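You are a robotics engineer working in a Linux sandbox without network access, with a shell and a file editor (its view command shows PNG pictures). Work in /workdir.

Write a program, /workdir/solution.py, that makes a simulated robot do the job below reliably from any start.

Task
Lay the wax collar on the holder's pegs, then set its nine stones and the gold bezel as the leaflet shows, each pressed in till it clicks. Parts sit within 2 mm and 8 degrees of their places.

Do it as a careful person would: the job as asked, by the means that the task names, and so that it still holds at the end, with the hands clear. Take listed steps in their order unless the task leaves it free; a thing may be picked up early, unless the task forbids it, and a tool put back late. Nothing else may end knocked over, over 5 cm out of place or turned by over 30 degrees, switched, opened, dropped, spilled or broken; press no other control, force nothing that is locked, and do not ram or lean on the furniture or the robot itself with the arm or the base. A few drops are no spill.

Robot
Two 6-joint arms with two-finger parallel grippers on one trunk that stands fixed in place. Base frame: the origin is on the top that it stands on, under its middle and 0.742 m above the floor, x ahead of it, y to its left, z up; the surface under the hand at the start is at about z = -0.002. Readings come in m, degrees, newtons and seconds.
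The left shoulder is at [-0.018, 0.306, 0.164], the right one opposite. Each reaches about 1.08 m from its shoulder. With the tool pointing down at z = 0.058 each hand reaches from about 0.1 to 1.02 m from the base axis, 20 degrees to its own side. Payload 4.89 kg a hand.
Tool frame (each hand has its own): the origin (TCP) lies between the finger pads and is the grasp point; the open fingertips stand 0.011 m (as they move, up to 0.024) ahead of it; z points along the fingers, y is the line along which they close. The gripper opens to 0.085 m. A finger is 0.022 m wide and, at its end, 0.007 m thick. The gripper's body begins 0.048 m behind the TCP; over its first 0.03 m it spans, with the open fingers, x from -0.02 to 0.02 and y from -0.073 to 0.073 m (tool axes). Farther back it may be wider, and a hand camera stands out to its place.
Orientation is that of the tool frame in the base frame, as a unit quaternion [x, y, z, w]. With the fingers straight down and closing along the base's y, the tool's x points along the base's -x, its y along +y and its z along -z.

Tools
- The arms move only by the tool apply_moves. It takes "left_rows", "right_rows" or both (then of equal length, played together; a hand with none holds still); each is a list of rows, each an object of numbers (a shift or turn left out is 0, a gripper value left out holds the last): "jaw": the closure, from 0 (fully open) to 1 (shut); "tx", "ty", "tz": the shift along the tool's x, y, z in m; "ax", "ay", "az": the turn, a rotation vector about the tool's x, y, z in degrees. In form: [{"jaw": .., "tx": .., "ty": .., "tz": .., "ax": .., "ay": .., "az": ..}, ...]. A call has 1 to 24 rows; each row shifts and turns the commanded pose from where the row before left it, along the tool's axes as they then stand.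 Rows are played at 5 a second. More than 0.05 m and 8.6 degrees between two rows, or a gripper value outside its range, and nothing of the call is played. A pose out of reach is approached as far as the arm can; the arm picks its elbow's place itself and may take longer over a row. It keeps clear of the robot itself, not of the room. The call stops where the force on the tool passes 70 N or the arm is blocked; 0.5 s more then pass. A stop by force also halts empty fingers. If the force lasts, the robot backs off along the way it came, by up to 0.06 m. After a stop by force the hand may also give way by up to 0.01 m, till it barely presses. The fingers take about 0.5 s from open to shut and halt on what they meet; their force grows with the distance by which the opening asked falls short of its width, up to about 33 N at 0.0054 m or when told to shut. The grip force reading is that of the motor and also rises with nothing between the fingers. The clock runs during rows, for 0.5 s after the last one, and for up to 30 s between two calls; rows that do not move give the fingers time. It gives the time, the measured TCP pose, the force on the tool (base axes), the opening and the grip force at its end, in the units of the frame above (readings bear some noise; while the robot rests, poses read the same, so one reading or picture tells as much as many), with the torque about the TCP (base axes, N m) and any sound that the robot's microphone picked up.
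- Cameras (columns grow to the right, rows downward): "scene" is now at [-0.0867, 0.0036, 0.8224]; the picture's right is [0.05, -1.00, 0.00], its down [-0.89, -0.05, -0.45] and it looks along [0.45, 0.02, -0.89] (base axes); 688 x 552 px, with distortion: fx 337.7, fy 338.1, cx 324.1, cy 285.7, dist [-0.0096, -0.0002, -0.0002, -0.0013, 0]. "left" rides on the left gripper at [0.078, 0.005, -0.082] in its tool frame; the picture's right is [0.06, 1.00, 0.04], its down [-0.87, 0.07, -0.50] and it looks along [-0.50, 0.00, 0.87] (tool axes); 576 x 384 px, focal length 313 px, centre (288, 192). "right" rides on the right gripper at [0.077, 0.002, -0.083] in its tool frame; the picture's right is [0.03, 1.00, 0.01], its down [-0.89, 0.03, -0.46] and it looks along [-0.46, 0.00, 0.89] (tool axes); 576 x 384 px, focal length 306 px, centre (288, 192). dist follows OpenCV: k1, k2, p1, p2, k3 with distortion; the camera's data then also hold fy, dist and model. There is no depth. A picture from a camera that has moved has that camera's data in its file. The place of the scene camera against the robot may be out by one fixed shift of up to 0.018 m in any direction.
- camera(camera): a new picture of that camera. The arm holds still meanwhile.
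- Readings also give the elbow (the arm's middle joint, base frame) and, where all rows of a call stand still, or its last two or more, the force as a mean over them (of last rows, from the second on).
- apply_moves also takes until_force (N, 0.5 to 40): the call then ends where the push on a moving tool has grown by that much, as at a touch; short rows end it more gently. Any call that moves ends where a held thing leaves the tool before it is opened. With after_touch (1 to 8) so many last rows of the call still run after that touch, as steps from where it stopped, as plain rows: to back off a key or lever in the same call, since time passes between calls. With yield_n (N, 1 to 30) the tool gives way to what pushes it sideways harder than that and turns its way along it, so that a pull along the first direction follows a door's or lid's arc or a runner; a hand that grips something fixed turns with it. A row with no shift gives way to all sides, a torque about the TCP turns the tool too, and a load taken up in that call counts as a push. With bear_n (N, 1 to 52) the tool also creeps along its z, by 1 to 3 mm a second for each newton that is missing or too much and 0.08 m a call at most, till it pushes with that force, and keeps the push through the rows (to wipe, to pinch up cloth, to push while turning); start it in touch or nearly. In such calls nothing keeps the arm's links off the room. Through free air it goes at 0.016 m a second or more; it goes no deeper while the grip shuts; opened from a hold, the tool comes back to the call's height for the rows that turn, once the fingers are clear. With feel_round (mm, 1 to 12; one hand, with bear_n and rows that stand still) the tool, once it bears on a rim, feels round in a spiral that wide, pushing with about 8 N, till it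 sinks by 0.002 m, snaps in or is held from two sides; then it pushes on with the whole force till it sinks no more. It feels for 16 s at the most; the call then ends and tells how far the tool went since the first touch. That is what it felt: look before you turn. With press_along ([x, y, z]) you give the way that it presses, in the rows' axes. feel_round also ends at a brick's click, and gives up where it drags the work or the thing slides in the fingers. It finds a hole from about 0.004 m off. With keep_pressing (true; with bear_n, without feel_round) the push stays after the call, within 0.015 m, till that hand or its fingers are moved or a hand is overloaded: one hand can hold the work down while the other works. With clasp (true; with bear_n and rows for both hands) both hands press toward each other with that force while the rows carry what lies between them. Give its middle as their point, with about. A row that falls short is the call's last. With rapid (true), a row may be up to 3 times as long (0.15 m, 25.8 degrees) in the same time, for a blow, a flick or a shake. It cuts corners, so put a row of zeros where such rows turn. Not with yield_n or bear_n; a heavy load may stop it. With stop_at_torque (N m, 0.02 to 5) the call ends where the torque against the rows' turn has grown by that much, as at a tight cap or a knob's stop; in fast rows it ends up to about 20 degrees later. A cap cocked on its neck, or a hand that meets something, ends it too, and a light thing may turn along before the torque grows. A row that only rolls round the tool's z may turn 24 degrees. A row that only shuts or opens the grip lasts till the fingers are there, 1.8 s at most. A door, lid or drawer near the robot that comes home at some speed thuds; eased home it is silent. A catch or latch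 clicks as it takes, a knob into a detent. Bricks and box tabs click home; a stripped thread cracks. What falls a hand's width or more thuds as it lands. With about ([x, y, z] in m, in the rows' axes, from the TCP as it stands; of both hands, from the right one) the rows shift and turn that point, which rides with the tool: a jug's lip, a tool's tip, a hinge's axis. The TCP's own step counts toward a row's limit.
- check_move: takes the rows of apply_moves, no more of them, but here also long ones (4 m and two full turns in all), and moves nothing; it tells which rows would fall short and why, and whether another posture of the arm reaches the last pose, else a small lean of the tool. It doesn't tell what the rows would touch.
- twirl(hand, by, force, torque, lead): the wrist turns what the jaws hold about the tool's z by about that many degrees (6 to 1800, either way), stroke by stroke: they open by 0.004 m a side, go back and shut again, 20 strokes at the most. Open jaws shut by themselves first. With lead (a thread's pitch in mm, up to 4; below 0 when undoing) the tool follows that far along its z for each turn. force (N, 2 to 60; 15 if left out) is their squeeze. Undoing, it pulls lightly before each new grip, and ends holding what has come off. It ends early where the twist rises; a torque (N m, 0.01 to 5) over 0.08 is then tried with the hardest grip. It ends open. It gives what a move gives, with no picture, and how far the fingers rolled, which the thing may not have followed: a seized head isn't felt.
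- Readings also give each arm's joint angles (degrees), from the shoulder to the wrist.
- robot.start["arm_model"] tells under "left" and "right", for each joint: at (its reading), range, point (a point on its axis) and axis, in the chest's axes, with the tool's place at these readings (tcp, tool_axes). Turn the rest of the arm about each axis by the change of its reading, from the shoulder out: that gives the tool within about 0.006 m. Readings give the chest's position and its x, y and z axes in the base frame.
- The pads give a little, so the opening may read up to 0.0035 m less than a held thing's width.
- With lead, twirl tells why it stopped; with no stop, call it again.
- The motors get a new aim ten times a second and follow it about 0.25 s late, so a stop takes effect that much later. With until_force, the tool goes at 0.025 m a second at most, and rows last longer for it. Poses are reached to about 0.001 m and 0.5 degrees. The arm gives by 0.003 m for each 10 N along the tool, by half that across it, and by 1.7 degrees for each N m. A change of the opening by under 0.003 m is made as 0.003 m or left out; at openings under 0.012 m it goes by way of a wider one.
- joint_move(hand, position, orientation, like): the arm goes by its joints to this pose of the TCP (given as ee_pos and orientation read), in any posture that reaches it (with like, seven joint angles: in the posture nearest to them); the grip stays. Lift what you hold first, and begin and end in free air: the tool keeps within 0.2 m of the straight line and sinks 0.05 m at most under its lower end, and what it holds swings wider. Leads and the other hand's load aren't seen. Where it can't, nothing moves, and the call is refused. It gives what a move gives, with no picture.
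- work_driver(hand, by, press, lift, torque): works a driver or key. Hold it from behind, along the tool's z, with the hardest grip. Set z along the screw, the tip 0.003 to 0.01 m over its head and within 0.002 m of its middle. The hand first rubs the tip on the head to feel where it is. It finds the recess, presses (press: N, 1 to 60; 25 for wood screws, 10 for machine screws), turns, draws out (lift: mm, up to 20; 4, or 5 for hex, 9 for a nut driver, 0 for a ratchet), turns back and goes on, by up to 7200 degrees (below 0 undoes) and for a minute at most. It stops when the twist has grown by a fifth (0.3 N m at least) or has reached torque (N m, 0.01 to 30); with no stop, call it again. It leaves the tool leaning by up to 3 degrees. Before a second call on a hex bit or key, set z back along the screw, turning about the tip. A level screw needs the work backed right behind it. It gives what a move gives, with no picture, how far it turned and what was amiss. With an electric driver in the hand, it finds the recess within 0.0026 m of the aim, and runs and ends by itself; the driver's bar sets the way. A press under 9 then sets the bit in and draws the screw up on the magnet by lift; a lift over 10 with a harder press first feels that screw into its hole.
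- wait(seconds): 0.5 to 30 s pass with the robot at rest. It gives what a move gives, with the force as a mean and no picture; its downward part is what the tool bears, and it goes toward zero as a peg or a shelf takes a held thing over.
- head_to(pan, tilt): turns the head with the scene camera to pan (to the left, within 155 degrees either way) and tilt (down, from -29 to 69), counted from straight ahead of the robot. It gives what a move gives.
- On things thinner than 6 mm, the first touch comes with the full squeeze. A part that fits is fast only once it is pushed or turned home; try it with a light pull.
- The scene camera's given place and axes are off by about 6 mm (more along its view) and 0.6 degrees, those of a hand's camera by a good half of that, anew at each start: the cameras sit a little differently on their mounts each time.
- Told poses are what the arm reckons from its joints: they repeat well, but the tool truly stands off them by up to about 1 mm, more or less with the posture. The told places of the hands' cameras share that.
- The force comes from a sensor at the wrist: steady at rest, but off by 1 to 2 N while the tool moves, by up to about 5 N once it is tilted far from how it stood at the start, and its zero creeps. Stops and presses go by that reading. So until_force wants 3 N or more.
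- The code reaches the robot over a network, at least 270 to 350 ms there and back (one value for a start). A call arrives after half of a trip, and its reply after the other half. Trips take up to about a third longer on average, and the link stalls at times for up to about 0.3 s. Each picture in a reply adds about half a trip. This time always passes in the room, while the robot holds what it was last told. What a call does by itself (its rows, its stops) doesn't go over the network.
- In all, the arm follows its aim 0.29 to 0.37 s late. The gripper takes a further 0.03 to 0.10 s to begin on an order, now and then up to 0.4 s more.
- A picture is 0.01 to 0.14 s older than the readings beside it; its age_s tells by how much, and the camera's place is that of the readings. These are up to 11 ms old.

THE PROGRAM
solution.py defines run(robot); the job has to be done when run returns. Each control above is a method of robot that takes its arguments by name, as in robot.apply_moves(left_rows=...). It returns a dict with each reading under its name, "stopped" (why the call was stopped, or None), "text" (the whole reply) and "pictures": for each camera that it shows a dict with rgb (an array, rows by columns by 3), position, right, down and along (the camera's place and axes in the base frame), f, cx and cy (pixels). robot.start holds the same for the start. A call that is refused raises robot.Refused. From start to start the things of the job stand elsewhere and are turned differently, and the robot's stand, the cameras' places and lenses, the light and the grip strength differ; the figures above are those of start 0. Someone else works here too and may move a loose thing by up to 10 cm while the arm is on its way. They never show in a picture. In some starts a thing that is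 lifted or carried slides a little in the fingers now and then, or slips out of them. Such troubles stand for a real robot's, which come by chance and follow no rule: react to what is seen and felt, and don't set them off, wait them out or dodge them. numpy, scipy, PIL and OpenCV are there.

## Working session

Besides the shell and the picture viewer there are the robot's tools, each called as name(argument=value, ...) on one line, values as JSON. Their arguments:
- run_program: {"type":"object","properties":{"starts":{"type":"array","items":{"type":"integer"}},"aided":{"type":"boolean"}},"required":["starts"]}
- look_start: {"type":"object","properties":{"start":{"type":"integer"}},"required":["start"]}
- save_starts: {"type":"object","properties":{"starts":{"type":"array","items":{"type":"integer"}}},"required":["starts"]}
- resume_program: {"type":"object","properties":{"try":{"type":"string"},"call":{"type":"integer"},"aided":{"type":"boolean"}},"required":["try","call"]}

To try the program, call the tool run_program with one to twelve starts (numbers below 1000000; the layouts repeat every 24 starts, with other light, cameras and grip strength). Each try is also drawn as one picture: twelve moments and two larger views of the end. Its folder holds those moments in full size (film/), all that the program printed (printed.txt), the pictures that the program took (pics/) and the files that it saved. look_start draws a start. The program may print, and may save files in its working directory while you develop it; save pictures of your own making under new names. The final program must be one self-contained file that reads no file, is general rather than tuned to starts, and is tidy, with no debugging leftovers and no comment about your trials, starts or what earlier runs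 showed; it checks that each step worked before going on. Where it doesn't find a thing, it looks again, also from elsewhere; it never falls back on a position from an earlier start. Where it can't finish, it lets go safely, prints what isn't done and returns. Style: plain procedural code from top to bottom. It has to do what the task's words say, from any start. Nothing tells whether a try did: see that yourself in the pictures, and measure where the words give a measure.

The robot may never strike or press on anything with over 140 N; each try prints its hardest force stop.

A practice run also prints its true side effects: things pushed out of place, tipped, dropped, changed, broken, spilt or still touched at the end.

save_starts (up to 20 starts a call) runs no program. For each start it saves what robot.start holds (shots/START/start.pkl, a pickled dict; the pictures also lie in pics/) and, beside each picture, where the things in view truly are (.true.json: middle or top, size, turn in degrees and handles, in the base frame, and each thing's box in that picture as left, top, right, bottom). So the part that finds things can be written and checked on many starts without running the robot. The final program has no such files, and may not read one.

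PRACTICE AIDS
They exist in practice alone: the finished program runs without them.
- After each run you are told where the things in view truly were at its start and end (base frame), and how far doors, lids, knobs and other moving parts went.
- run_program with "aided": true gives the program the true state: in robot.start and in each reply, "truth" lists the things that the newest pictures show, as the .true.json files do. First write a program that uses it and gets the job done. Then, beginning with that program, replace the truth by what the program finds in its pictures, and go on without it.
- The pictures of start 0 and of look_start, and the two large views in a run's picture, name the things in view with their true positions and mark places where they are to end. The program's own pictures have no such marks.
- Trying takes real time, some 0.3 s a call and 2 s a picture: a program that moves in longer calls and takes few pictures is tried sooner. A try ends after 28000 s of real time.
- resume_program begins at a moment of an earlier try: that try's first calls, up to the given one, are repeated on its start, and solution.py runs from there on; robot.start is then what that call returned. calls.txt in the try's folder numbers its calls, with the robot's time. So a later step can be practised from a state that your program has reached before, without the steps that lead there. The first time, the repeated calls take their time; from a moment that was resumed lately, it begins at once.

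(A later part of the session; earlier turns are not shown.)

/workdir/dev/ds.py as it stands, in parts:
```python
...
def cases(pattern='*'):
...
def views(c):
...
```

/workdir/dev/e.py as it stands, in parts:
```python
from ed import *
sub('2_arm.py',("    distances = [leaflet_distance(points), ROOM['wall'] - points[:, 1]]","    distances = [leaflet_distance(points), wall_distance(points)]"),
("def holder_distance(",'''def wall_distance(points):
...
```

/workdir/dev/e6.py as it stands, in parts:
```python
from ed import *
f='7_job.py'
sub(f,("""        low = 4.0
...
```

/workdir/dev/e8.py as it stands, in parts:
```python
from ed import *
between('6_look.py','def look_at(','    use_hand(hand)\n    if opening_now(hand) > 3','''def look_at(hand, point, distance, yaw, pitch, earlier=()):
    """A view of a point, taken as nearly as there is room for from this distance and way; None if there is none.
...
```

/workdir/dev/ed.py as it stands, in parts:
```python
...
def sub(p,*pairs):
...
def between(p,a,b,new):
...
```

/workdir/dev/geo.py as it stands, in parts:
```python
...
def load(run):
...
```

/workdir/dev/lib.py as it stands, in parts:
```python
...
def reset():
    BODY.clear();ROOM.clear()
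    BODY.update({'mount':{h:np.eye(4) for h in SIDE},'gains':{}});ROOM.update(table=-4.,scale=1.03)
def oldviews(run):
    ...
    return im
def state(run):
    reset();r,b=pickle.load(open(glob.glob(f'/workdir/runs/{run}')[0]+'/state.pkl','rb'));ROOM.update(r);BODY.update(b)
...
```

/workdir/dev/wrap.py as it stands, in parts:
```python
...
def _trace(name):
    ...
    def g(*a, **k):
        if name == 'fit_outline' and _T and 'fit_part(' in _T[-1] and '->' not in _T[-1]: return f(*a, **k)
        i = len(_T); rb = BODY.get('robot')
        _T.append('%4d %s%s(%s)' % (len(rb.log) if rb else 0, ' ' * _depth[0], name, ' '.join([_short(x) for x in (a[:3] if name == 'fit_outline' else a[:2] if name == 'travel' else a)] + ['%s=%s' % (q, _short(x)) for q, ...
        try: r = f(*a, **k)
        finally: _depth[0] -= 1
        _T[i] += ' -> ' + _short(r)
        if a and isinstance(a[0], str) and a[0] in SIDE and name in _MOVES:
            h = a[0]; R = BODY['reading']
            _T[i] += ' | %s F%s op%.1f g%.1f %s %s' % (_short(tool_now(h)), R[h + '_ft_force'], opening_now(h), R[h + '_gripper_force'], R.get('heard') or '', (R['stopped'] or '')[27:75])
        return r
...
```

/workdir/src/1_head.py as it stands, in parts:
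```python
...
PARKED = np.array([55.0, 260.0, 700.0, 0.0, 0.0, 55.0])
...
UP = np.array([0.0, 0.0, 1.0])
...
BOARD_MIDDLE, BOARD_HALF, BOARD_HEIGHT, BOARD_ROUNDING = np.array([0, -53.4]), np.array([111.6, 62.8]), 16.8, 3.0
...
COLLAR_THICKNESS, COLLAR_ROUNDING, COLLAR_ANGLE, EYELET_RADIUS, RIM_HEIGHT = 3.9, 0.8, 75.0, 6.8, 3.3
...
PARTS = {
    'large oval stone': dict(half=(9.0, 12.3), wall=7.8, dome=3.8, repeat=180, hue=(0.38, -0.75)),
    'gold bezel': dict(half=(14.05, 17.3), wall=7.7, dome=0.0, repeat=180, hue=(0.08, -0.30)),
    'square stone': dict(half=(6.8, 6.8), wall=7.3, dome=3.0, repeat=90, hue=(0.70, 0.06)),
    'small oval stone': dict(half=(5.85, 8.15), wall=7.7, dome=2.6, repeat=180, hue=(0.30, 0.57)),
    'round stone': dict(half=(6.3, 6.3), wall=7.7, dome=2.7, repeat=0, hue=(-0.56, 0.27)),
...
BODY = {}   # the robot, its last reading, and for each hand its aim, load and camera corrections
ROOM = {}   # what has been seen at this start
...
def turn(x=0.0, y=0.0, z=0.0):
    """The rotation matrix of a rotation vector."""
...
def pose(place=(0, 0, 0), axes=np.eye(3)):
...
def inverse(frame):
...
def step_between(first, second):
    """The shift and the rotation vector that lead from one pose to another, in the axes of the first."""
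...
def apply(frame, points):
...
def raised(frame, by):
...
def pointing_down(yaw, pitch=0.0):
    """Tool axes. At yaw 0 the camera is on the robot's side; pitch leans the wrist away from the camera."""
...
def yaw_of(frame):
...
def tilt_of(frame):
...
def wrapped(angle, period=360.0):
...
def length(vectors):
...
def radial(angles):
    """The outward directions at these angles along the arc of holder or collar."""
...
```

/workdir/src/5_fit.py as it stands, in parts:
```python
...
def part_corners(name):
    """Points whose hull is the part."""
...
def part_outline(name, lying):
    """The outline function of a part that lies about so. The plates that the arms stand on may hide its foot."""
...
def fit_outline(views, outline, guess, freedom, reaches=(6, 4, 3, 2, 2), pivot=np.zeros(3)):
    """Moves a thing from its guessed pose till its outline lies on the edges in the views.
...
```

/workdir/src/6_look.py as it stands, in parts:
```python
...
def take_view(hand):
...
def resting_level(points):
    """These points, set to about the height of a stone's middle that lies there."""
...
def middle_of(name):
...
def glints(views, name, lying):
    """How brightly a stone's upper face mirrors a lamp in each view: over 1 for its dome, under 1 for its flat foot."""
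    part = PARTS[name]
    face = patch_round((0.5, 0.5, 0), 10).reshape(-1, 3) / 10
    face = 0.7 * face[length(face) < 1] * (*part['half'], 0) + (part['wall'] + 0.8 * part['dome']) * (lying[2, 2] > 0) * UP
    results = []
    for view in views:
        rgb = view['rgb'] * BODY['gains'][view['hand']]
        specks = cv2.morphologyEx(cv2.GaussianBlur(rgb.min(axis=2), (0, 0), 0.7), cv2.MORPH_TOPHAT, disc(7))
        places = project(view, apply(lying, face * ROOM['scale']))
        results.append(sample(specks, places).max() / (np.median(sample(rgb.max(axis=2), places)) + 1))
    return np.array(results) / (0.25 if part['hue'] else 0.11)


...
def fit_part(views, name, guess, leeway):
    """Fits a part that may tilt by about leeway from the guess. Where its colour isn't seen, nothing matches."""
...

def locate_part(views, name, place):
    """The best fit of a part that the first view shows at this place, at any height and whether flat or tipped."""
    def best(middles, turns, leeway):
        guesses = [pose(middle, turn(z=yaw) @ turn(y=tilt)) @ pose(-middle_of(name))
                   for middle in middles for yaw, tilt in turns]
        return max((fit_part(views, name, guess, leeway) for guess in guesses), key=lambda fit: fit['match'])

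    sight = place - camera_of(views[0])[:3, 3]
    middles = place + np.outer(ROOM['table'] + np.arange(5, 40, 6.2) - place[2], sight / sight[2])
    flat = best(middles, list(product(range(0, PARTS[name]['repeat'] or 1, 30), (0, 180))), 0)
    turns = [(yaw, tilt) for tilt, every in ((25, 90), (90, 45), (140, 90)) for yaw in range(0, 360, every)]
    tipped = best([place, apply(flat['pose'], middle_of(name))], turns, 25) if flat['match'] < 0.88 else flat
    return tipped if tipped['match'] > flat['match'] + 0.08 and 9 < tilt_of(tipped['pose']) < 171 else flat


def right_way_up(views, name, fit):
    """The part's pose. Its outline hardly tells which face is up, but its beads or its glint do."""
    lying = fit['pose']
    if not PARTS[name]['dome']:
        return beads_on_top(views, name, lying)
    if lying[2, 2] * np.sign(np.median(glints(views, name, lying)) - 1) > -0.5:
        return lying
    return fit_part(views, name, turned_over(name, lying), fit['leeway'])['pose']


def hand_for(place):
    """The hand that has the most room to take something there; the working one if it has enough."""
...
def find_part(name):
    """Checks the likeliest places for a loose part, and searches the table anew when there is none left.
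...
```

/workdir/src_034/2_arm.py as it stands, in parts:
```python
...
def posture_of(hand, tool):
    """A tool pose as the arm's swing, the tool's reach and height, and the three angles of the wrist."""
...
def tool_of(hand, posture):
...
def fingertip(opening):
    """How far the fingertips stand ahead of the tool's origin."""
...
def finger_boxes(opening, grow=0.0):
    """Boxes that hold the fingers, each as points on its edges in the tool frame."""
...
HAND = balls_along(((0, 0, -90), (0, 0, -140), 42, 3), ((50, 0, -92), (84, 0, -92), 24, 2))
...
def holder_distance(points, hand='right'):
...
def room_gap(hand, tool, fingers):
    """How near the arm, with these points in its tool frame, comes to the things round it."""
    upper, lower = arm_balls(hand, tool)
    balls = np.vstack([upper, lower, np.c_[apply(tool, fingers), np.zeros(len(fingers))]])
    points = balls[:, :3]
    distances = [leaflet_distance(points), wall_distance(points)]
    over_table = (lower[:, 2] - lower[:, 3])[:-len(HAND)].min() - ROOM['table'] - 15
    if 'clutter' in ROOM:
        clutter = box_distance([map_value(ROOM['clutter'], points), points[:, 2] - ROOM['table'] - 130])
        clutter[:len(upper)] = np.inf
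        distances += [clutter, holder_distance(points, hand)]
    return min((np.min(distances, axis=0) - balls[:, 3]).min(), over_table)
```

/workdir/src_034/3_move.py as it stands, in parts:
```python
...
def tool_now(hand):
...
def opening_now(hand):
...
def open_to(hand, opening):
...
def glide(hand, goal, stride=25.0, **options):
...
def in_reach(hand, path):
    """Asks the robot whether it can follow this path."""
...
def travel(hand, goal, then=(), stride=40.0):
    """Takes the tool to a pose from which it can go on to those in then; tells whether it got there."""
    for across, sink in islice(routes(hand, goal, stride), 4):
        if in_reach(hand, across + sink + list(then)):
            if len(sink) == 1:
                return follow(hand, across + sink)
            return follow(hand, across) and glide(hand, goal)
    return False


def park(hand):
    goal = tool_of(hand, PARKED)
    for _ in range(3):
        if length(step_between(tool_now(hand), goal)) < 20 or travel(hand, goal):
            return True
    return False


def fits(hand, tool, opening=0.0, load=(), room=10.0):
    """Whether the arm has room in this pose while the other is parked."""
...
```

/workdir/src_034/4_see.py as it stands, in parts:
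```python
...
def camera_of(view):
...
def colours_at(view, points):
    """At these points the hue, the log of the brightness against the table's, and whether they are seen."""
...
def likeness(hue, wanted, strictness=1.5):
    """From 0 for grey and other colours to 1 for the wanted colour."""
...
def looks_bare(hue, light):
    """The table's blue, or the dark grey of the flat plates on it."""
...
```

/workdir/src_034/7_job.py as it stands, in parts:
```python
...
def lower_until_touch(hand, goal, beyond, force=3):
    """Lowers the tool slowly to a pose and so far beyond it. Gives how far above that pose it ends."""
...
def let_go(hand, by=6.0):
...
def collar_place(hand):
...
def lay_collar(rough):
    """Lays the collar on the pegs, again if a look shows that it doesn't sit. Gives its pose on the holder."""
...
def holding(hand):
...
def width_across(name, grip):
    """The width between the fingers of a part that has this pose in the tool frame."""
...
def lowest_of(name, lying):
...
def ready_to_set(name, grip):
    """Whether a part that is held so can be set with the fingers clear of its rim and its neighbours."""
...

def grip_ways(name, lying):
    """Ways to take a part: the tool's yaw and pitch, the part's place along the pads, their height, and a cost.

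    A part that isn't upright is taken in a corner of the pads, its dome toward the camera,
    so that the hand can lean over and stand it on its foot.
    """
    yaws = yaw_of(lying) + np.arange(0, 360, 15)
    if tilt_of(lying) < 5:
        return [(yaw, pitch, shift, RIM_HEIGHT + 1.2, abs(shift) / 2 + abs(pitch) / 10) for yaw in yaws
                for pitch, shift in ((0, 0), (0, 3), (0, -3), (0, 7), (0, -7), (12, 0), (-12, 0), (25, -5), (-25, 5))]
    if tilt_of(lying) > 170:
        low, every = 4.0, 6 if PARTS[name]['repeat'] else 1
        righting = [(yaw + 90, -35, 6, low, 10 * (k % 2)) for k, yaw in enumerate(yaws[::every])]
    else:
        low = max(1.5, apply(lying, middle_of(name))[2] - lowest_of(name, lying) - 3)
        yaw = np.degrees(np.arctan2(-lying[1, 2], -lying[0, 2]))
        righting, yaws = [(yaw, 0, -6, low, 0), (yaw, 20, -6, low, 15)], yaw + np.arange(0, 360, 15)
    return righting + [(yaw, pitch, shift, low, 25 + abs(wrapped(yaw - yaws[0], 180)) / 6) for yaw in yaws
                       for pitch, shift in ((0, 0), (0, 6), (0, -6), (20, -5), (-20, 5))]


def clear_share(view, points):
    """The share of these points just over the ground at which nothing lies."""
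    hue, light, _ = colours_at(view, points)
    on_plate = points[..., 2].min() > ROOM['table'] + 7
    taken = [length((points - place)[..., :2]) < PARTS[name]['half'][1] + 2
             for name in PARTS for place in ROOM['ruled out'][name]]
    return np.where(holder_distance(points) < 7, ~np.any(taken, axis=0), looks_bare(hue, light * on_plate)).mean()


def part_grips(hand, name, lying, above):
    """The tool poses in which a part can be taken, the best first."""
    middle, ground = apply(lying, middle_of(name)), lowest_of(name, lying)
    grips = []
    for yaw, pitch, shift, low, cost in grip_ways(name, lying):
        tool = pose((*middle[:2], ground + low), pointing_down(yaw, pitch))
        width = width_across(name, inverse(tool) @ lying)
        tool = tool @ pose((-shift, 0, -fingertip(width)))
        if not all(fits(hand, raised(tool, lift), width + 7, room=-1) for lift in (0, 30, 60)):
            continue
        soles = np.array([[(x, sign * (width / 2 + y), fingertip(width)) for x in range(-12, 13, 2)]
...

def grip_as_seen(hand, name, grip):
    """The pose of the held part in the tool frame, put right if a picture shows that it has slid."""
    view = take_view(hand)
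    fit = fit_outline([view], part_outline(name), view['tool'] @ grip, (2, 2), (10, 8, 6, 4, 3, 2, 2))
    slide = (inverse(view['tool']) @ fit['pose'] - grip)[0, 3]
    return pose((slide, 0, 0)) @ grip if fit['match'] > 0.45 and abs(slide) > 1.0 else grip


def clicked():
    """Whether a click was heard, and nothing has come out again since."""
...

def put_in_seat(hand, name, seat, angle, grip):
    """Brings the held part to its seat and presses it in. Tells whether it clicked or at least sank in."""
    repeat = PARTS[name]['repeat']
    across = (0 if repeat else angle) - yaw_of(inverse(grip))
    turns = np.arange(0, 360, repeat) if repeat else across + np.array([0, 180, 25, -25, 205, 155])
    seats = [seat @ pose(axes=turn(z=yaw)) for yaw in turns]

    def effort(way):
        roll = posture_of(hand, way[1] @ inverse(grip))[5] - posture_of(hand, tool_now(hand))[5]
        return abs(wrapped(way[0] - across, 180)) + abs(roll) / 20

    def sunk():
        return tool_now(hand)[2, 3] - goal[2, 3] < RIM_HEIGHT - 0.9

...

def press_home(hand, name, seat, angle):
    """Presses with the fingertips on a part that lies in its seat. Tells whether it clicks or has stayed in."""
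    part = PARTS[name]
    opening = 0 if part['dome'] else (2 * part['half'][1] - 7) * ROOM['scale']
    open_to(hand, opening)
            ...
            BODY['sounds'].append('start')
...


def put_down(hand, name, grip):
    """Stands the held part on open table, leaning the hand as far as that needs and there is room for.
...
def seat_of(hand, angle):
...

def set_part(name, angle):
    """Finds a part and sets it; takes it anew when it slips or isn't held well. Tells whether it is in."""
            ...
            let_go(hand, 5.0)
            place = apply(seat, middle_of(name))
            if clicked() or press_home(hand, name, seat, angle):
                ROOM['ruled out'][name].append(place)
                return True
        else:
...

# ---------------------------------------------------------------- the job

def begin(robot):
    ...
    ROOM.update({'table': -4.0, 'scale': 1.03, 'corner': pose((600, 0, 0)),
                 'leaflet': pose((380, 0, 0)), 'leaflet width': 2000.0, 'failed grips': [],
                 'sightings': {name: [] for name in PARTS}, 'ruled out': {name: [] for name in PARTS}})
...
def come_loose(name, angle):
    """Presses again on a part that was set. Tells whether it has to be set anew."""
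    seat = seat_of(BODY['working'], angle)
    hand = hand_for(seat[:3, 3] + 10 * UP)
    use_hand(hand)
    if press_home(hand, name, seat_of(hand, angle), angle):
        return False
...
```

View /workdir/view/a.png

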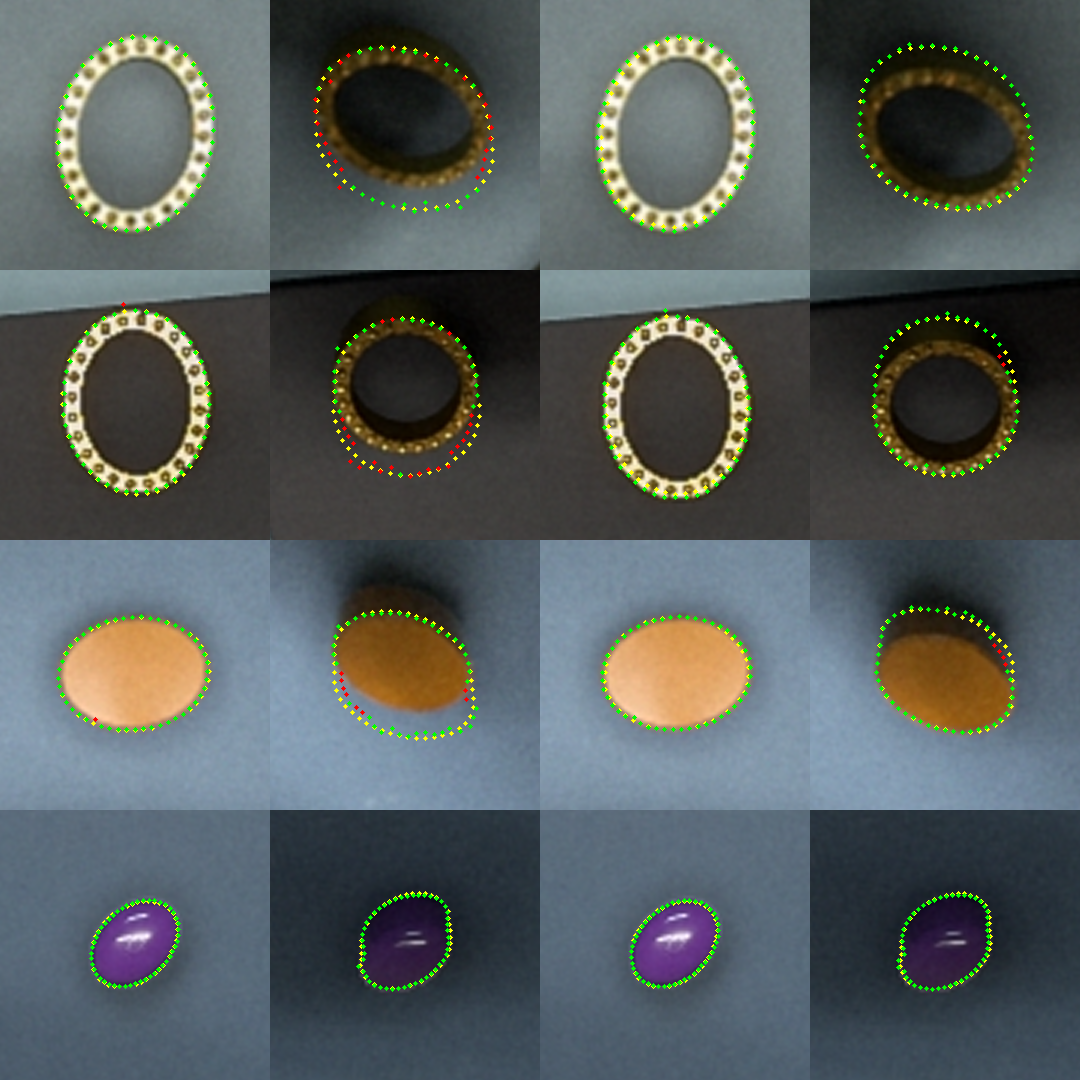

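```bash
cd /workdir/dev && cat > p5.py <<'E'
from ds import *
from multiprocessing import Pool
def one(c):
    V=views(c);name=c['name'];place=c['spot'];H=[]
    def go(middles,turns,lee,tag):
        out=[]
        for i,m in enumerate(middles):
            for yaw,tilt in turns:
                g=pose(m,turn(z=yaw)@turn(y=tilt))@pose(-middle_of(name));f=fit_part(V,name,g,lee)
                if f['match']<.35: continue
                mid=middle_of(name);pts=apply(f['pose'],mid+(part_corners(name)*ROOM['scale']-mid)*(.9,.9,.85))[::1 if 'square' in name else 3]
                col=np.array([np.c_[colours_at(v,pts)[:2]] for v in V],np.float16)
                out.append(dict(pose=f['pose'],match=f['match'],tag=tag,i=i,t0=tilt,col=col,mid=apply(f['pose'],mid),low=lowest_of(name,f['pose']),rest=resting_level(apply(f['pose'],mid)+np.r_[6*radial(np.arange(0,360,60)),[[0,0,0]]])[:,2]-ROOM['table']))
        return out
    s=place-camera_of(V[0])[:3,3];mids=place+np.outer(ROOM['table']+np.arange(5,40,6.2)-place[2],s/s[2])
    H=go(mids,list(product(range(0,PARTS[name]['repeat'] or 1,30),(0,180))),0,'flat')
    b=max(H,key=lambda h:h['match']) if H else None
    if b is None or b['match']<.88: H+=go([place]+([b['mid']] if b else []),[(y,t) for t,e in((25,90),(90,45),(140,90)) for y in range(0,360,e)],25,'tip')
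    return dict(run=c['run'],n=c['n'],name=name,true=c['true'],H=H,table=ROOM['table'])
if __name__=='__main__':
    cv2.setNumThreads(1)
    C=[c for c in cases() if c['fitted'] and c['dist']<12 and len(c['views'])>1 and not(c['run']=='034_start19' and c['n']>1060) and not(c['run']=='034_start4' and 200<c['n']<345)]
    R=Pool(2).map(one,C,chunksize=10);pickle.dump(R,open('p5.pkl','wb'));print(len(R))
E
time python p5.py; cat > p6.py <<'E'
from lib import *
R=pickle.load(open('p5.pkl','rb'))
def bad(r,h):
    t=r['true'];a=tilt_of(h['pose']);fold=lambda x:min(x,180-x);fl=(a>90)!=(t['tilt']>90)
    return abs(fold(a)-fold(t['tilt']))>(8 if t['tilt']<3 else 25) or length((h['mid']-np.array(t['centre'])*1e3)[:2])>3 or abs(h['mid'][2]-t['centre'][2]*1e3)>3+1.5*fl
def share(r,h,thr):
    c=h['col'].astype(float);w=PARTS[r['name']]['hue']
    if w: return np.clip(likeness(c[...,:2],w,1.0)/thr,0,1).mean()
    m=np.median(c,axis=1,keepdims=True);return (length((c-m)[...,:2])<.08).mean()
def pick(r,sc,marg=.08):
    F=[h for h in r['H'] if h['tag']=='flat'];T=[h for h in r['H'] if h['tag']=='tip']
    f=max(F,key=sc) if F else None;t=max(T,key=sc) if T else None
    return t if t and (f is None or sc(t)>sc(f)+marg and 13<tilt_of(t['pose'])<167) else f
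for thr in(.3,.5,.8):
  for k in (0,.5,1,2):
    for hov in (0,.015):
      B=[r['run'][:4]+r['run'][9:]+'_%d'%r['n'] for r in R for h in [pick(r,lambda h:h['match']+k*share(r,h,thr)-hov*np.clip(h['low']-r['table']-(h['rest'].max()-5)-4.5,0,6))] if h is None or bad(r,h)]
      print(thr,k,hov,len(B),' '.join(B) if k in(0,1) and thr==.5 else '')
E
python p6.py
```

```text
382
0.3 0 0 13 
0.3 0 0.015 12 
0.3 0.5 0 9 
0.3 0.5 0.015 9 
0.3 1 0 10 
0.3 1 0.015 9 
0.3 2 0 11 
0.3 2 0.015 11 
0.5 0 0 13 027_3_136 034_13_1227 034_16_163 034_17_173 034_17_289 034_18_1547 034_19_966 034_19_1060 034_21_158 034_21_1178 034_21_1198 034_22_164 034_23_320
0.5 0 0.015 12 027_3_136 034_13_1227 034_17_173 034_17_289 034_18_1547 034_19_966 034_19_1060 034_21_158 034_21_1178 034_21_1198 034_22_164 034_23_320
0.5 0.5 0 9 
0.5 0.5 0.015 9 
0.5 1 0 10 027_2_222 034_13_1227 034_17_173 034_18_1547 034_19_966 034_19_1060 034_21_158 034_21_1178 034_22_164 034_23_320
0.5 1 0.015 10 027_2_222 034_13_1227 034_17_173 034_18_1547 034_19_966 034_19_1060 034_21_158 034_21_1178 034_22_164 034_23_320
0.5 2 0 9 
0.5 2 0.015 9 
0.8 0 0 13 
0.8 0 0.015 12 
0.8 0.5 0 12 
0.8 0.5 0.015 12 
0.8 1 0 11 
0.8 1 0.015 11 
0.8 2 0 12 
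0.8 2 0.015 12 
real	2m51.499s
user	5m34.766s
sys	0m2.103s
```

```bash
cd /workdir/dev && cat > p7.py <<'E'
exec(open('p6.py').read().split('for thr in')[0])
# margin between best good and best bad hypothesis on plain upright cases
for thr,k,hov in ((.3,0,0),(.3,.5,0),(.3,1,0),(.3,.5,.015),(.3,1,.015),(.2,1,.015),(.3,1,.03)):
    M=[]
    for r in R:
        if r['true']['tilt']>3: continue
        sc=lambda h:h['match']+k*share(r,h,thr)-hov*np.clip(h['low']-r['table']-(h['rest'].max()-5)-4.5,0,6)-.08*(h['tag']=='tip')
        H=[h for h in r['H'] if h['tag']=='flat' or 13<tilt_of(h['pose'])<167]
        g=max([sc(h) for h in H if not bad(r,h)]+[0]);b=max([(sc(h),h['tag']) for h in H if bad(r,h)]+[(0,'')]);M.append((g-b[0],r['run'][:4]+r['run'][9:]+'_%d'%r['n']+r['name'][0]+b[1][:1]))
    M.sort();print(thr,k,hov,' '.join('%.2f:%s'%m for m in M[:11]))
E
python p7.py; python q4.py 027_2_222 034_23_320 034_18_1547 034_21_158
```

```text
0.3 0 0 -0.06:034_21_158lt -0.06:034_13_1227lf -0.02:027_3_136gf -0.01:034_23_320sf -0.00:034_16_163gf 0.01:027_2_222lf 0.01:034_22_420rt 0.01:034_22_482rt 0.01:028_10_158gf 0.03:028_22_171gt 0.03:034_19_245gf
0.3 0.5 0 -0.06:034_21_158lt -0.05:034_13_1227lf -0.01:034_23_320sf 0.00:027_3_136gf 0.01:027_2_222lf 0.01:034_22_420rt 0.02:028_22_171gt 0.04:034_16_163gf 0.04:034_22_482rt 0.04:034_19_465st 0.05:028_14_233st
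0.3 1 0 -0.05:034_21_158lt -0.04:034_13_1227lf -0.01:034_23_320sf 0.00:027_2_222lf 0.01:034_22_420rt 0.02:028_22_171gt 0.03:027_3_136gf 0.04:034_19_465st 0.05:028_14_233st 0.06:027_3_163st 0.07:034_22_482rt
0.3 0.5 0.015 -0.06:034_21_158lt -0.05:034_13_1227lf -0.01:034_23_320sf 0.00:027_3_136gf 0.01:027_2_222lf 0.01:034_22_420rt 0.02:028_22_171gt 0.04:034_22_482rt 0.04:034_19_465st 0.05:028_14_233st 0.05:028_10_158gf
0.3 1 0.015 -0.05:034_21_158lt -0.04:034_13_1227lf -0.01:034_23_320sf 0.00:027_2_222lf 0.01:034_22_420rt 0.02:028_22_171gt 0.03:027_3_136gf 0.04:034_19_465st 0.05:028_14_233st 0.06:027_3_163st 0.07:034_22_482rt
0.2 1 0.015 -0.05:034_21_158lt -0.05:034_13_1227lf -0.01:034_23_320sf 0.01:027_2_222lf 0.01:034_22_420rt 0.02:028_22_171gt 0.03:027_3_136gf 0.04:034_19_465st 0.05:028_14_233st 0.06:034_22_482rt 0.07:027_3_163st
0.3 1 0.03 -0.05:034_21_158lt -0.04:034_13_1227lf -0.01:034_23_320sf 0.00:027_2_222lf 0.01:034_22_420rt 0.02:028_22_171gt 0.03:027_3_136gf 0.04:034_19_465st 0.05:028_14_233st 0.06:027_3_163st 0.07:034_22_482rt
027_2_222 [0.443, 0.055, 0.005] [-0.001, 0.011] [443.51  54.24  -3.11] [443.51  54.25  -3.04] 0.0 [[-0.27, 0.08, 0.96], [-0.62, 0.2, 0.76]]
034_23_320 [0.438, 0.048, 0.005] [-0.001, 0.01] [439.05  48.36  -3.21] [438.97  48.35  -3.01] 0.0 [[-0.2, -0.02, 0.98], [-0.58, -0.07, 0.81]]
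034_18_1547 [0.39, 0.166, 0.004] [-0.004, 0.012] [389.32 164.82  -0.29] [389.3  164.77  -0.42] 0.0 [[0.03, 0.03, 1.0], [0.17, 0.64, 0.75]]
034_21_158 [0.285, 0.067, 0.038] [0.032, 0.044] [284.7   68.46  32.81] [284.76  68.48  32.71] 22.0 [[0.05, 0.05, 1.0], [-0.57, 0.06, 0.82]]
```

View /workdir/view/a.png

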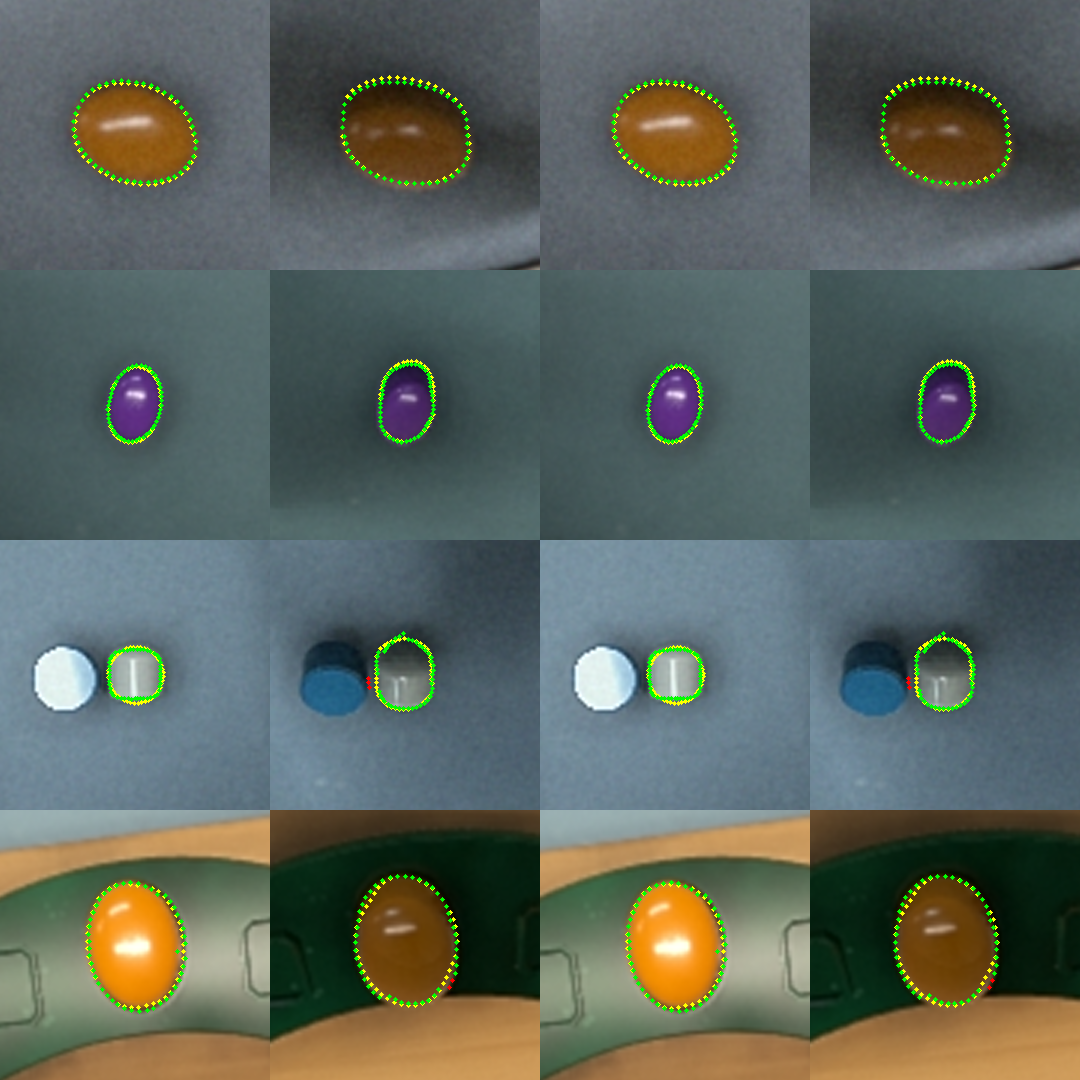

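```bash
cd /workdir/dev && cat > e9.py <<'E'
from ed import *
between('6_look.py','def locate_part(','def right_way_up(','''def locate_part(views, name, place):
    """Fits a part that the first view shows at this place: lying flat there, unless another pose fits much better."""
    def best(middles, turns, leeway):
        guesses = [pose(middle, turn(z=yaw) @ turn(y=tilt)) @ pose(-middle_of(name))
                   for middle in middles for yaw, tilt in turns]
        return max((fit_part(views, name, guess, leeway) for guess in guesses), key=lambda fit: fit['match'])

    turns = list(product(range(0, PARTS[name]['repeat'] or 1, 30), (0, 180)))
    flat = best([place], turns, 0)
    if flat['match'] > 0.9:
        return flat
    sight = place - camera_of(views[0])[:3, 3]
    other = best(place + np.outer(ROOM['table'] + np.arange(5, 40, 6.2) - place[2], sight / sight[2]), turns, 0)
    if other['match'] > flat['match'] + 0.1:
        flat = other
    turns = [(yaw, tilt) for tilt, every in ((25, 90), (90, 45), (140, 90)) for yaw in range(0, 360, every)]
    tipped = best([place, apply(flat['pose'], middle_of(name))], turns, 25)
    clearly = tipped['match'] > max(flat['match'] + 0.08, other['match'] + 0.04)
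    return tipped if clearly and 9 < tilt_of(tipped['pose']) < 171 else flat


''')
sub('2_arm.py',
("    over_table = (lower[:, 2] - lower[:, 3])[:-len(HAND)].min() - ROOM['table'] - 15\n",
 "    heights = lower[:, 2] - lower[:, 3] - ROOM['table']\n"),
("    return min((np.min(distances, axis=0) - balls[:, 3]).min(), over_table)",
 "    return min(*(np.min(distances, axis=0) - balls[:, 3]), *(heights[:15] - 45), *(heights[15:-len(HAND)] - 12))"))
sub('3_move.py',
("""        if in_reach(hand, across + sink + list(then)):
""","""        if in_reach(hand, across + sink + list(then)):
            BODY['trail'][hand].append(across[-1])
"""),
("""def park(hand):
    goal = tool_of(hand, PARKED)
    for _ in range(3):
        if length(step_between(tool_now(hand), goal)) < 20 or travel(hand, goal):
            return True
    return False
""","""def park(hand):
    \"\"\"Takes the arm out of the way. While there is no way there, it goes back to where it was before.\"\"\"
    goal = tool_of(hand, PARKED)
    for earlier in BODY['trail'][hand][::-1][:12] + [goal, goal]:
        if length(step_between(tool_now(hand), goal)) < 20 or travel(hand, goal):
            return True
        travel(hand, earlier)
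    return False
"""))
between('7_job.py','def grip_ways(','def grip_as_seen(','''def grip_ways(name, lying):
    """Ways to take a part: the tool's yaw and pitch, the part's place along the pads, their height, and a cost.

    A part that isn't upright is taken in a corner of the pads, its dome toward the camera, so that the hand
    can lean over and stand it on its foot. A stone that stands on its dome is first laid on its side.
    """
    part, yaws = PARTS[name], yaw_of(lying) + np.arange(0, 360, 15)
    holds = {(sign * pitch, sign * shift) for sign in (1, -1)
             for pitch, shift in ((0, 0), (0, 3), (0, 7), (0, 9), (12, 0), (12, -8), (25, -5), (35, -7))}
    if tilt_of(lying) < 5:
        righting, low = [], RIM_HEIGHT + 0.4
    elif tilt_of(lying) > 160:
        turned, pitch, shift, low = (0, -17, -7, part['dome'] + 3.2) if part['dome'] else (90, -35, 6, 4.0)
        righting = [(yaw + turned, pitch, shift, low, 10 * (k % 2) - 25)
                    for k, yaw in enumerate(yaws[::6 if part['repeat'] else 1])]
    else:
        low = max(1.5, apply(lying, middle_of(name))[2] - lowest_of(name, lying) - 3)
        yaws = np.degrees(np.arctan2(-lying[1, 2], -lying[0, 2])) + np.arange(0, 360, 15)
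        righting = [(yaws[0], 0, -6, low, -25), (yaws[0], 20, -6, low, -10)]
    askew = np.abs(wrapped(yaws - yaws[0], 180)) / 6 * bool(righting)
    return righting + [(yaw, pitch, shift, low, cost + abs(shift) / 2 + abs(pitch) / 10)
                       for yaw, cost in zip(yaws, askew) for pitch, shift in holds]


def clear_share(view, points, on_plate):
    """The share of these points just over the ground at which nothing lies."""
    hue, light, _ = colours_at(view, points)
    taken = [length((points - place)[..., :2]) < PARTS[name]['half'][1] + 2 for (name, _), place in ROOM['set'].items()]
    return np.where(holder_distance(points) < 7, ~np.any(taken, axis=0), looks_bare(hue, light * on_plate)).mean()


def part_grips(hand, name, lying, above):
    """The tool poses in which a part can be taken, the best first."""
    middle, ground = apply(lying, middle_of(name)), lowest_of(name, lying)
    grips = []
    for yaw, pitch, shift, low, cost in grip_ways(name, lying):
        tool = pose((*middle[:2], ground + low), pointing_down(yaw, pitch))
        width = width_across(name, inverse(tool) @ lying)
        tool = tool @ pose((-shift, 0, -fingertip(width)))
        if not all(fits(hand, raised(tool, lift), width + 7, room=-1) for lift in (0, 30, 60)):
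            continue
        soles = np.array([[(x, sign * (width / 2 + y), fingertip(width)) for x in range(-12, 13, 2)]
                          for y in range(3, 13) for sign in (1, -1)])
        crowded = 1 - clear_share(above, apply(tool, soles), ground > ROOM['table'] + 2.5)
        gap = room_gap(hand, tool, np.vstack(finger_boxes(width + 7)))
        roll = abs(posture_of(hand, tool) - posture_of(hand, tool_now(hand)))[5]
        misses = sum(length((tool - other)[:3, 3]) < 8 and abs(tool[:, 1] @ other[:, 1]) > 0.9
                     for other in ROOM['failed grips'])
        cost += 60 * min(crowded, 0.3) + 20 * np.exp(-gap / 1.5) + np.exp(-gap / 10) + roll / 200 + 10 * misses
        grips.append((cost + 8 * (not ready_to_set(name, inverse(tool) @ lying)), tool))
    return [tool for _, tool in sorted(grips, key=lambda grip: grip[0])]


def height_error(hand, name, lying):
    """How much higher a part lies than it was seen to, as the fingertips tell that touch the flat ground beside it."""
    ground = apply(tool_now(hand), [(x, 0, fingertip(opening_now(hand))) for x in (-11, 11)])[:, 2].min()
    error, height = ground - lowest_of(name, lying), ground - ROOM['table']
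    likely = abs(error) < 2 and height < BOARD_HEIGHT + 4 or 0 < error and height < 1.5
    return error if likely and abs(lying[2, 2]) > 0.99 else 0.0


def take_part(hand, name, lying, above):
    """Picks a part up, after feeling with the open fingers how high it lies. Gives its pose in the tool, or None."""
    for goal in part_grips(hand, name, lying, above)[:20]:
        grip = inverse(goal) @ lying
        width = width_across(name, grip)
        if abs(opening_now(hand) - width - 7) > 1.5:
            open_to(hand, width + 7)
        if travel(hand, raised(goal, 22), [raised(goal, -5)]):
            break
    else:
        return None
    BODY['sounds'].append('start')
    freedom = (0.4, 0.4, 0.2, 0, 0, 1.5 * bool(PARTS[name]['repeat']))
    fit = fit_outline([take_view(hand)], part_outline(name, lying), lying, freedom, (4, 3, 2, 2))
    lying, goal = fit['pose'], fit['pose'] @ inverse(grip)
    leeway = 2.0 if tilt_of(lying) < 5 else 3.5
    if fit['match'] > 0.45 and glide(hand, raised(goal, 9), 8.0) and lower_until_touch(hand, goal, 10) < leeway:
        lying = raised(lying, height_error(hand, name, lying))
        goal = lying @ inverse(grip)
        glide(hand, raised(goal, max(0, tool_now(hand)[2, 3] + 0.6 - goal[2, 3])), 5.0)
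        open_to(hand, 0)
        grip = inverse(tool_now(hand)) @ lying
        if -3 < width - opening_now(hand) < (3 if ready_to_set(name, grip) else 8) and not clicked():
            glide(hand, raised(BODY['aim'][hand], 25), 8.0)
            if holding(hand):
                return pose((0, -apply(grip, middle_of(name))[1], 0)) @ grip
    ROOM['failed grips'].append(goal)
    let_go(hand)
    return None


''')
sub('7_job.py',("""    fit = fit_outline([view], part_outline(name), view['tool'] @ grip, (2, 2), (10, 8, 6, 4, 3, 2, 2))
""","""    held = view['tool'] @ grip
    fit = fit_outline([view], part_outline(name, held), held, (2, 2), (10, 8, 6, 4, 3, 2, 2))
"""),
("'leaflet width': 2000.0, 'failed grips': [],","'leaflet width': 2000.0, 'failed grips': [], 'set': {},"),
("""    place = apply(seat, middle_of(name))
    ROOM['ruled out'][name] = [known for known in ROOM['ruled out'][name] if length(known - place) > 9]
    ROOM['sightings'][name].append((9.0, place))
""","""    ROOM['sightings'][name].append((9.0, ROOM['set'].pop((name, angle))))
"""))
between('7_job.py','def set_part(','# ---------------------------------------------------------------- the job','''def move_part(hand, name, angle, lying, above):
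    """Takes a part and tries to set it. Tells whether it is in, and gives the place near which it lies now."""
    seat = seat_of(hand, angle)
    place, home = apply(lying, middle_of(name)), apply(seat, middle_of(name))
    if length((place - home)[:2]) < 2 and tilt_of(lying) < 30 and press_home(hand, name, angle):
        return True, home
    grip = take_part(hand, name, lying, above)
    if grip is None:
        return False, place
    if ready_to_set(name, grip) and put_in_seat(hand, name, angle, grip):
        let_go(hand, 5.0)
        return clicked() or press_home(hand, name, angle), home
    return False, put_down(hand, name, grip) if holding(hand) else resting_level(tool_now(hand)[:3, 3])


def set_part(name, angle):
    """Finds a part and sets it; takes it anew when it slips or isn't held well. Tells whether it is in."""
    for attempt in range(16):
        found = find_part(name)
        if found is None:
            break
        hand, lying, above = found
        done, place = move_part(hand, name, angle, lying, above)
        if done:
            ROOM['set'][name, angle] = place
            return True
        ROOM['ruled out'][name] = [known for known in ROOM['ruled out'][name] if length(known - place) > 120]
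        ROOM['sightings'][name].append((9.0, place))
        if attempt and holder_distance(place) < 12:
            ROOM['collar'] = lay_collar(collar_place(hand) @ ROOM['collar'])
    return False


''')
sub('7_job.py',("def put_in_seat(hand, name, seat, angle, grip):","def put_in_seat(hand, name, angle, grip):"),
("    seats = [seat @ pose(axes=turn(z=yaw)) for yaw in turns]","    seats = [seat_of(hand, angle) @ pose(axes=turn(z=yaw)) for yaw in turns]"),
("def press_home(hand, name, seat, angle):","def press_home(hand, name, angle):"),
("    part = PARTS[name]\n    opening = 0 if","    part, seat = PARTS[name], seat_of(hand, angle)\n    opening = 0 if"),
("""    seat = seat_of(BODY['working'], angle)
    hand = hand_for(seat[:3, 3] + 10 * UP)
""","""    hand = hand_for(ROOM['set'][name, angle] + 5 * UP)
"""),
("press_home(hand, name, seat_of(hand, angle), angle)","press_home(hand, name, angle)"))
E
python e9.py && sed -i 's/fit_part/locate_part/' traced.txt dig.py && echo "right_way_up glints height_error" >> traced.txt && sed -i "s/'fit_part(' in _T\[-1\]/'locate_part(' in _T[-1]/" wrap.py && sed -i "s/^def state(run):/def state(run):/; s/ROOM.update(table=-4.,scale=1.03)/ROOM.update(table=-4.,scale=1.03,set={})/" lib.py && python build.py
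```

```text
1596 lines
```

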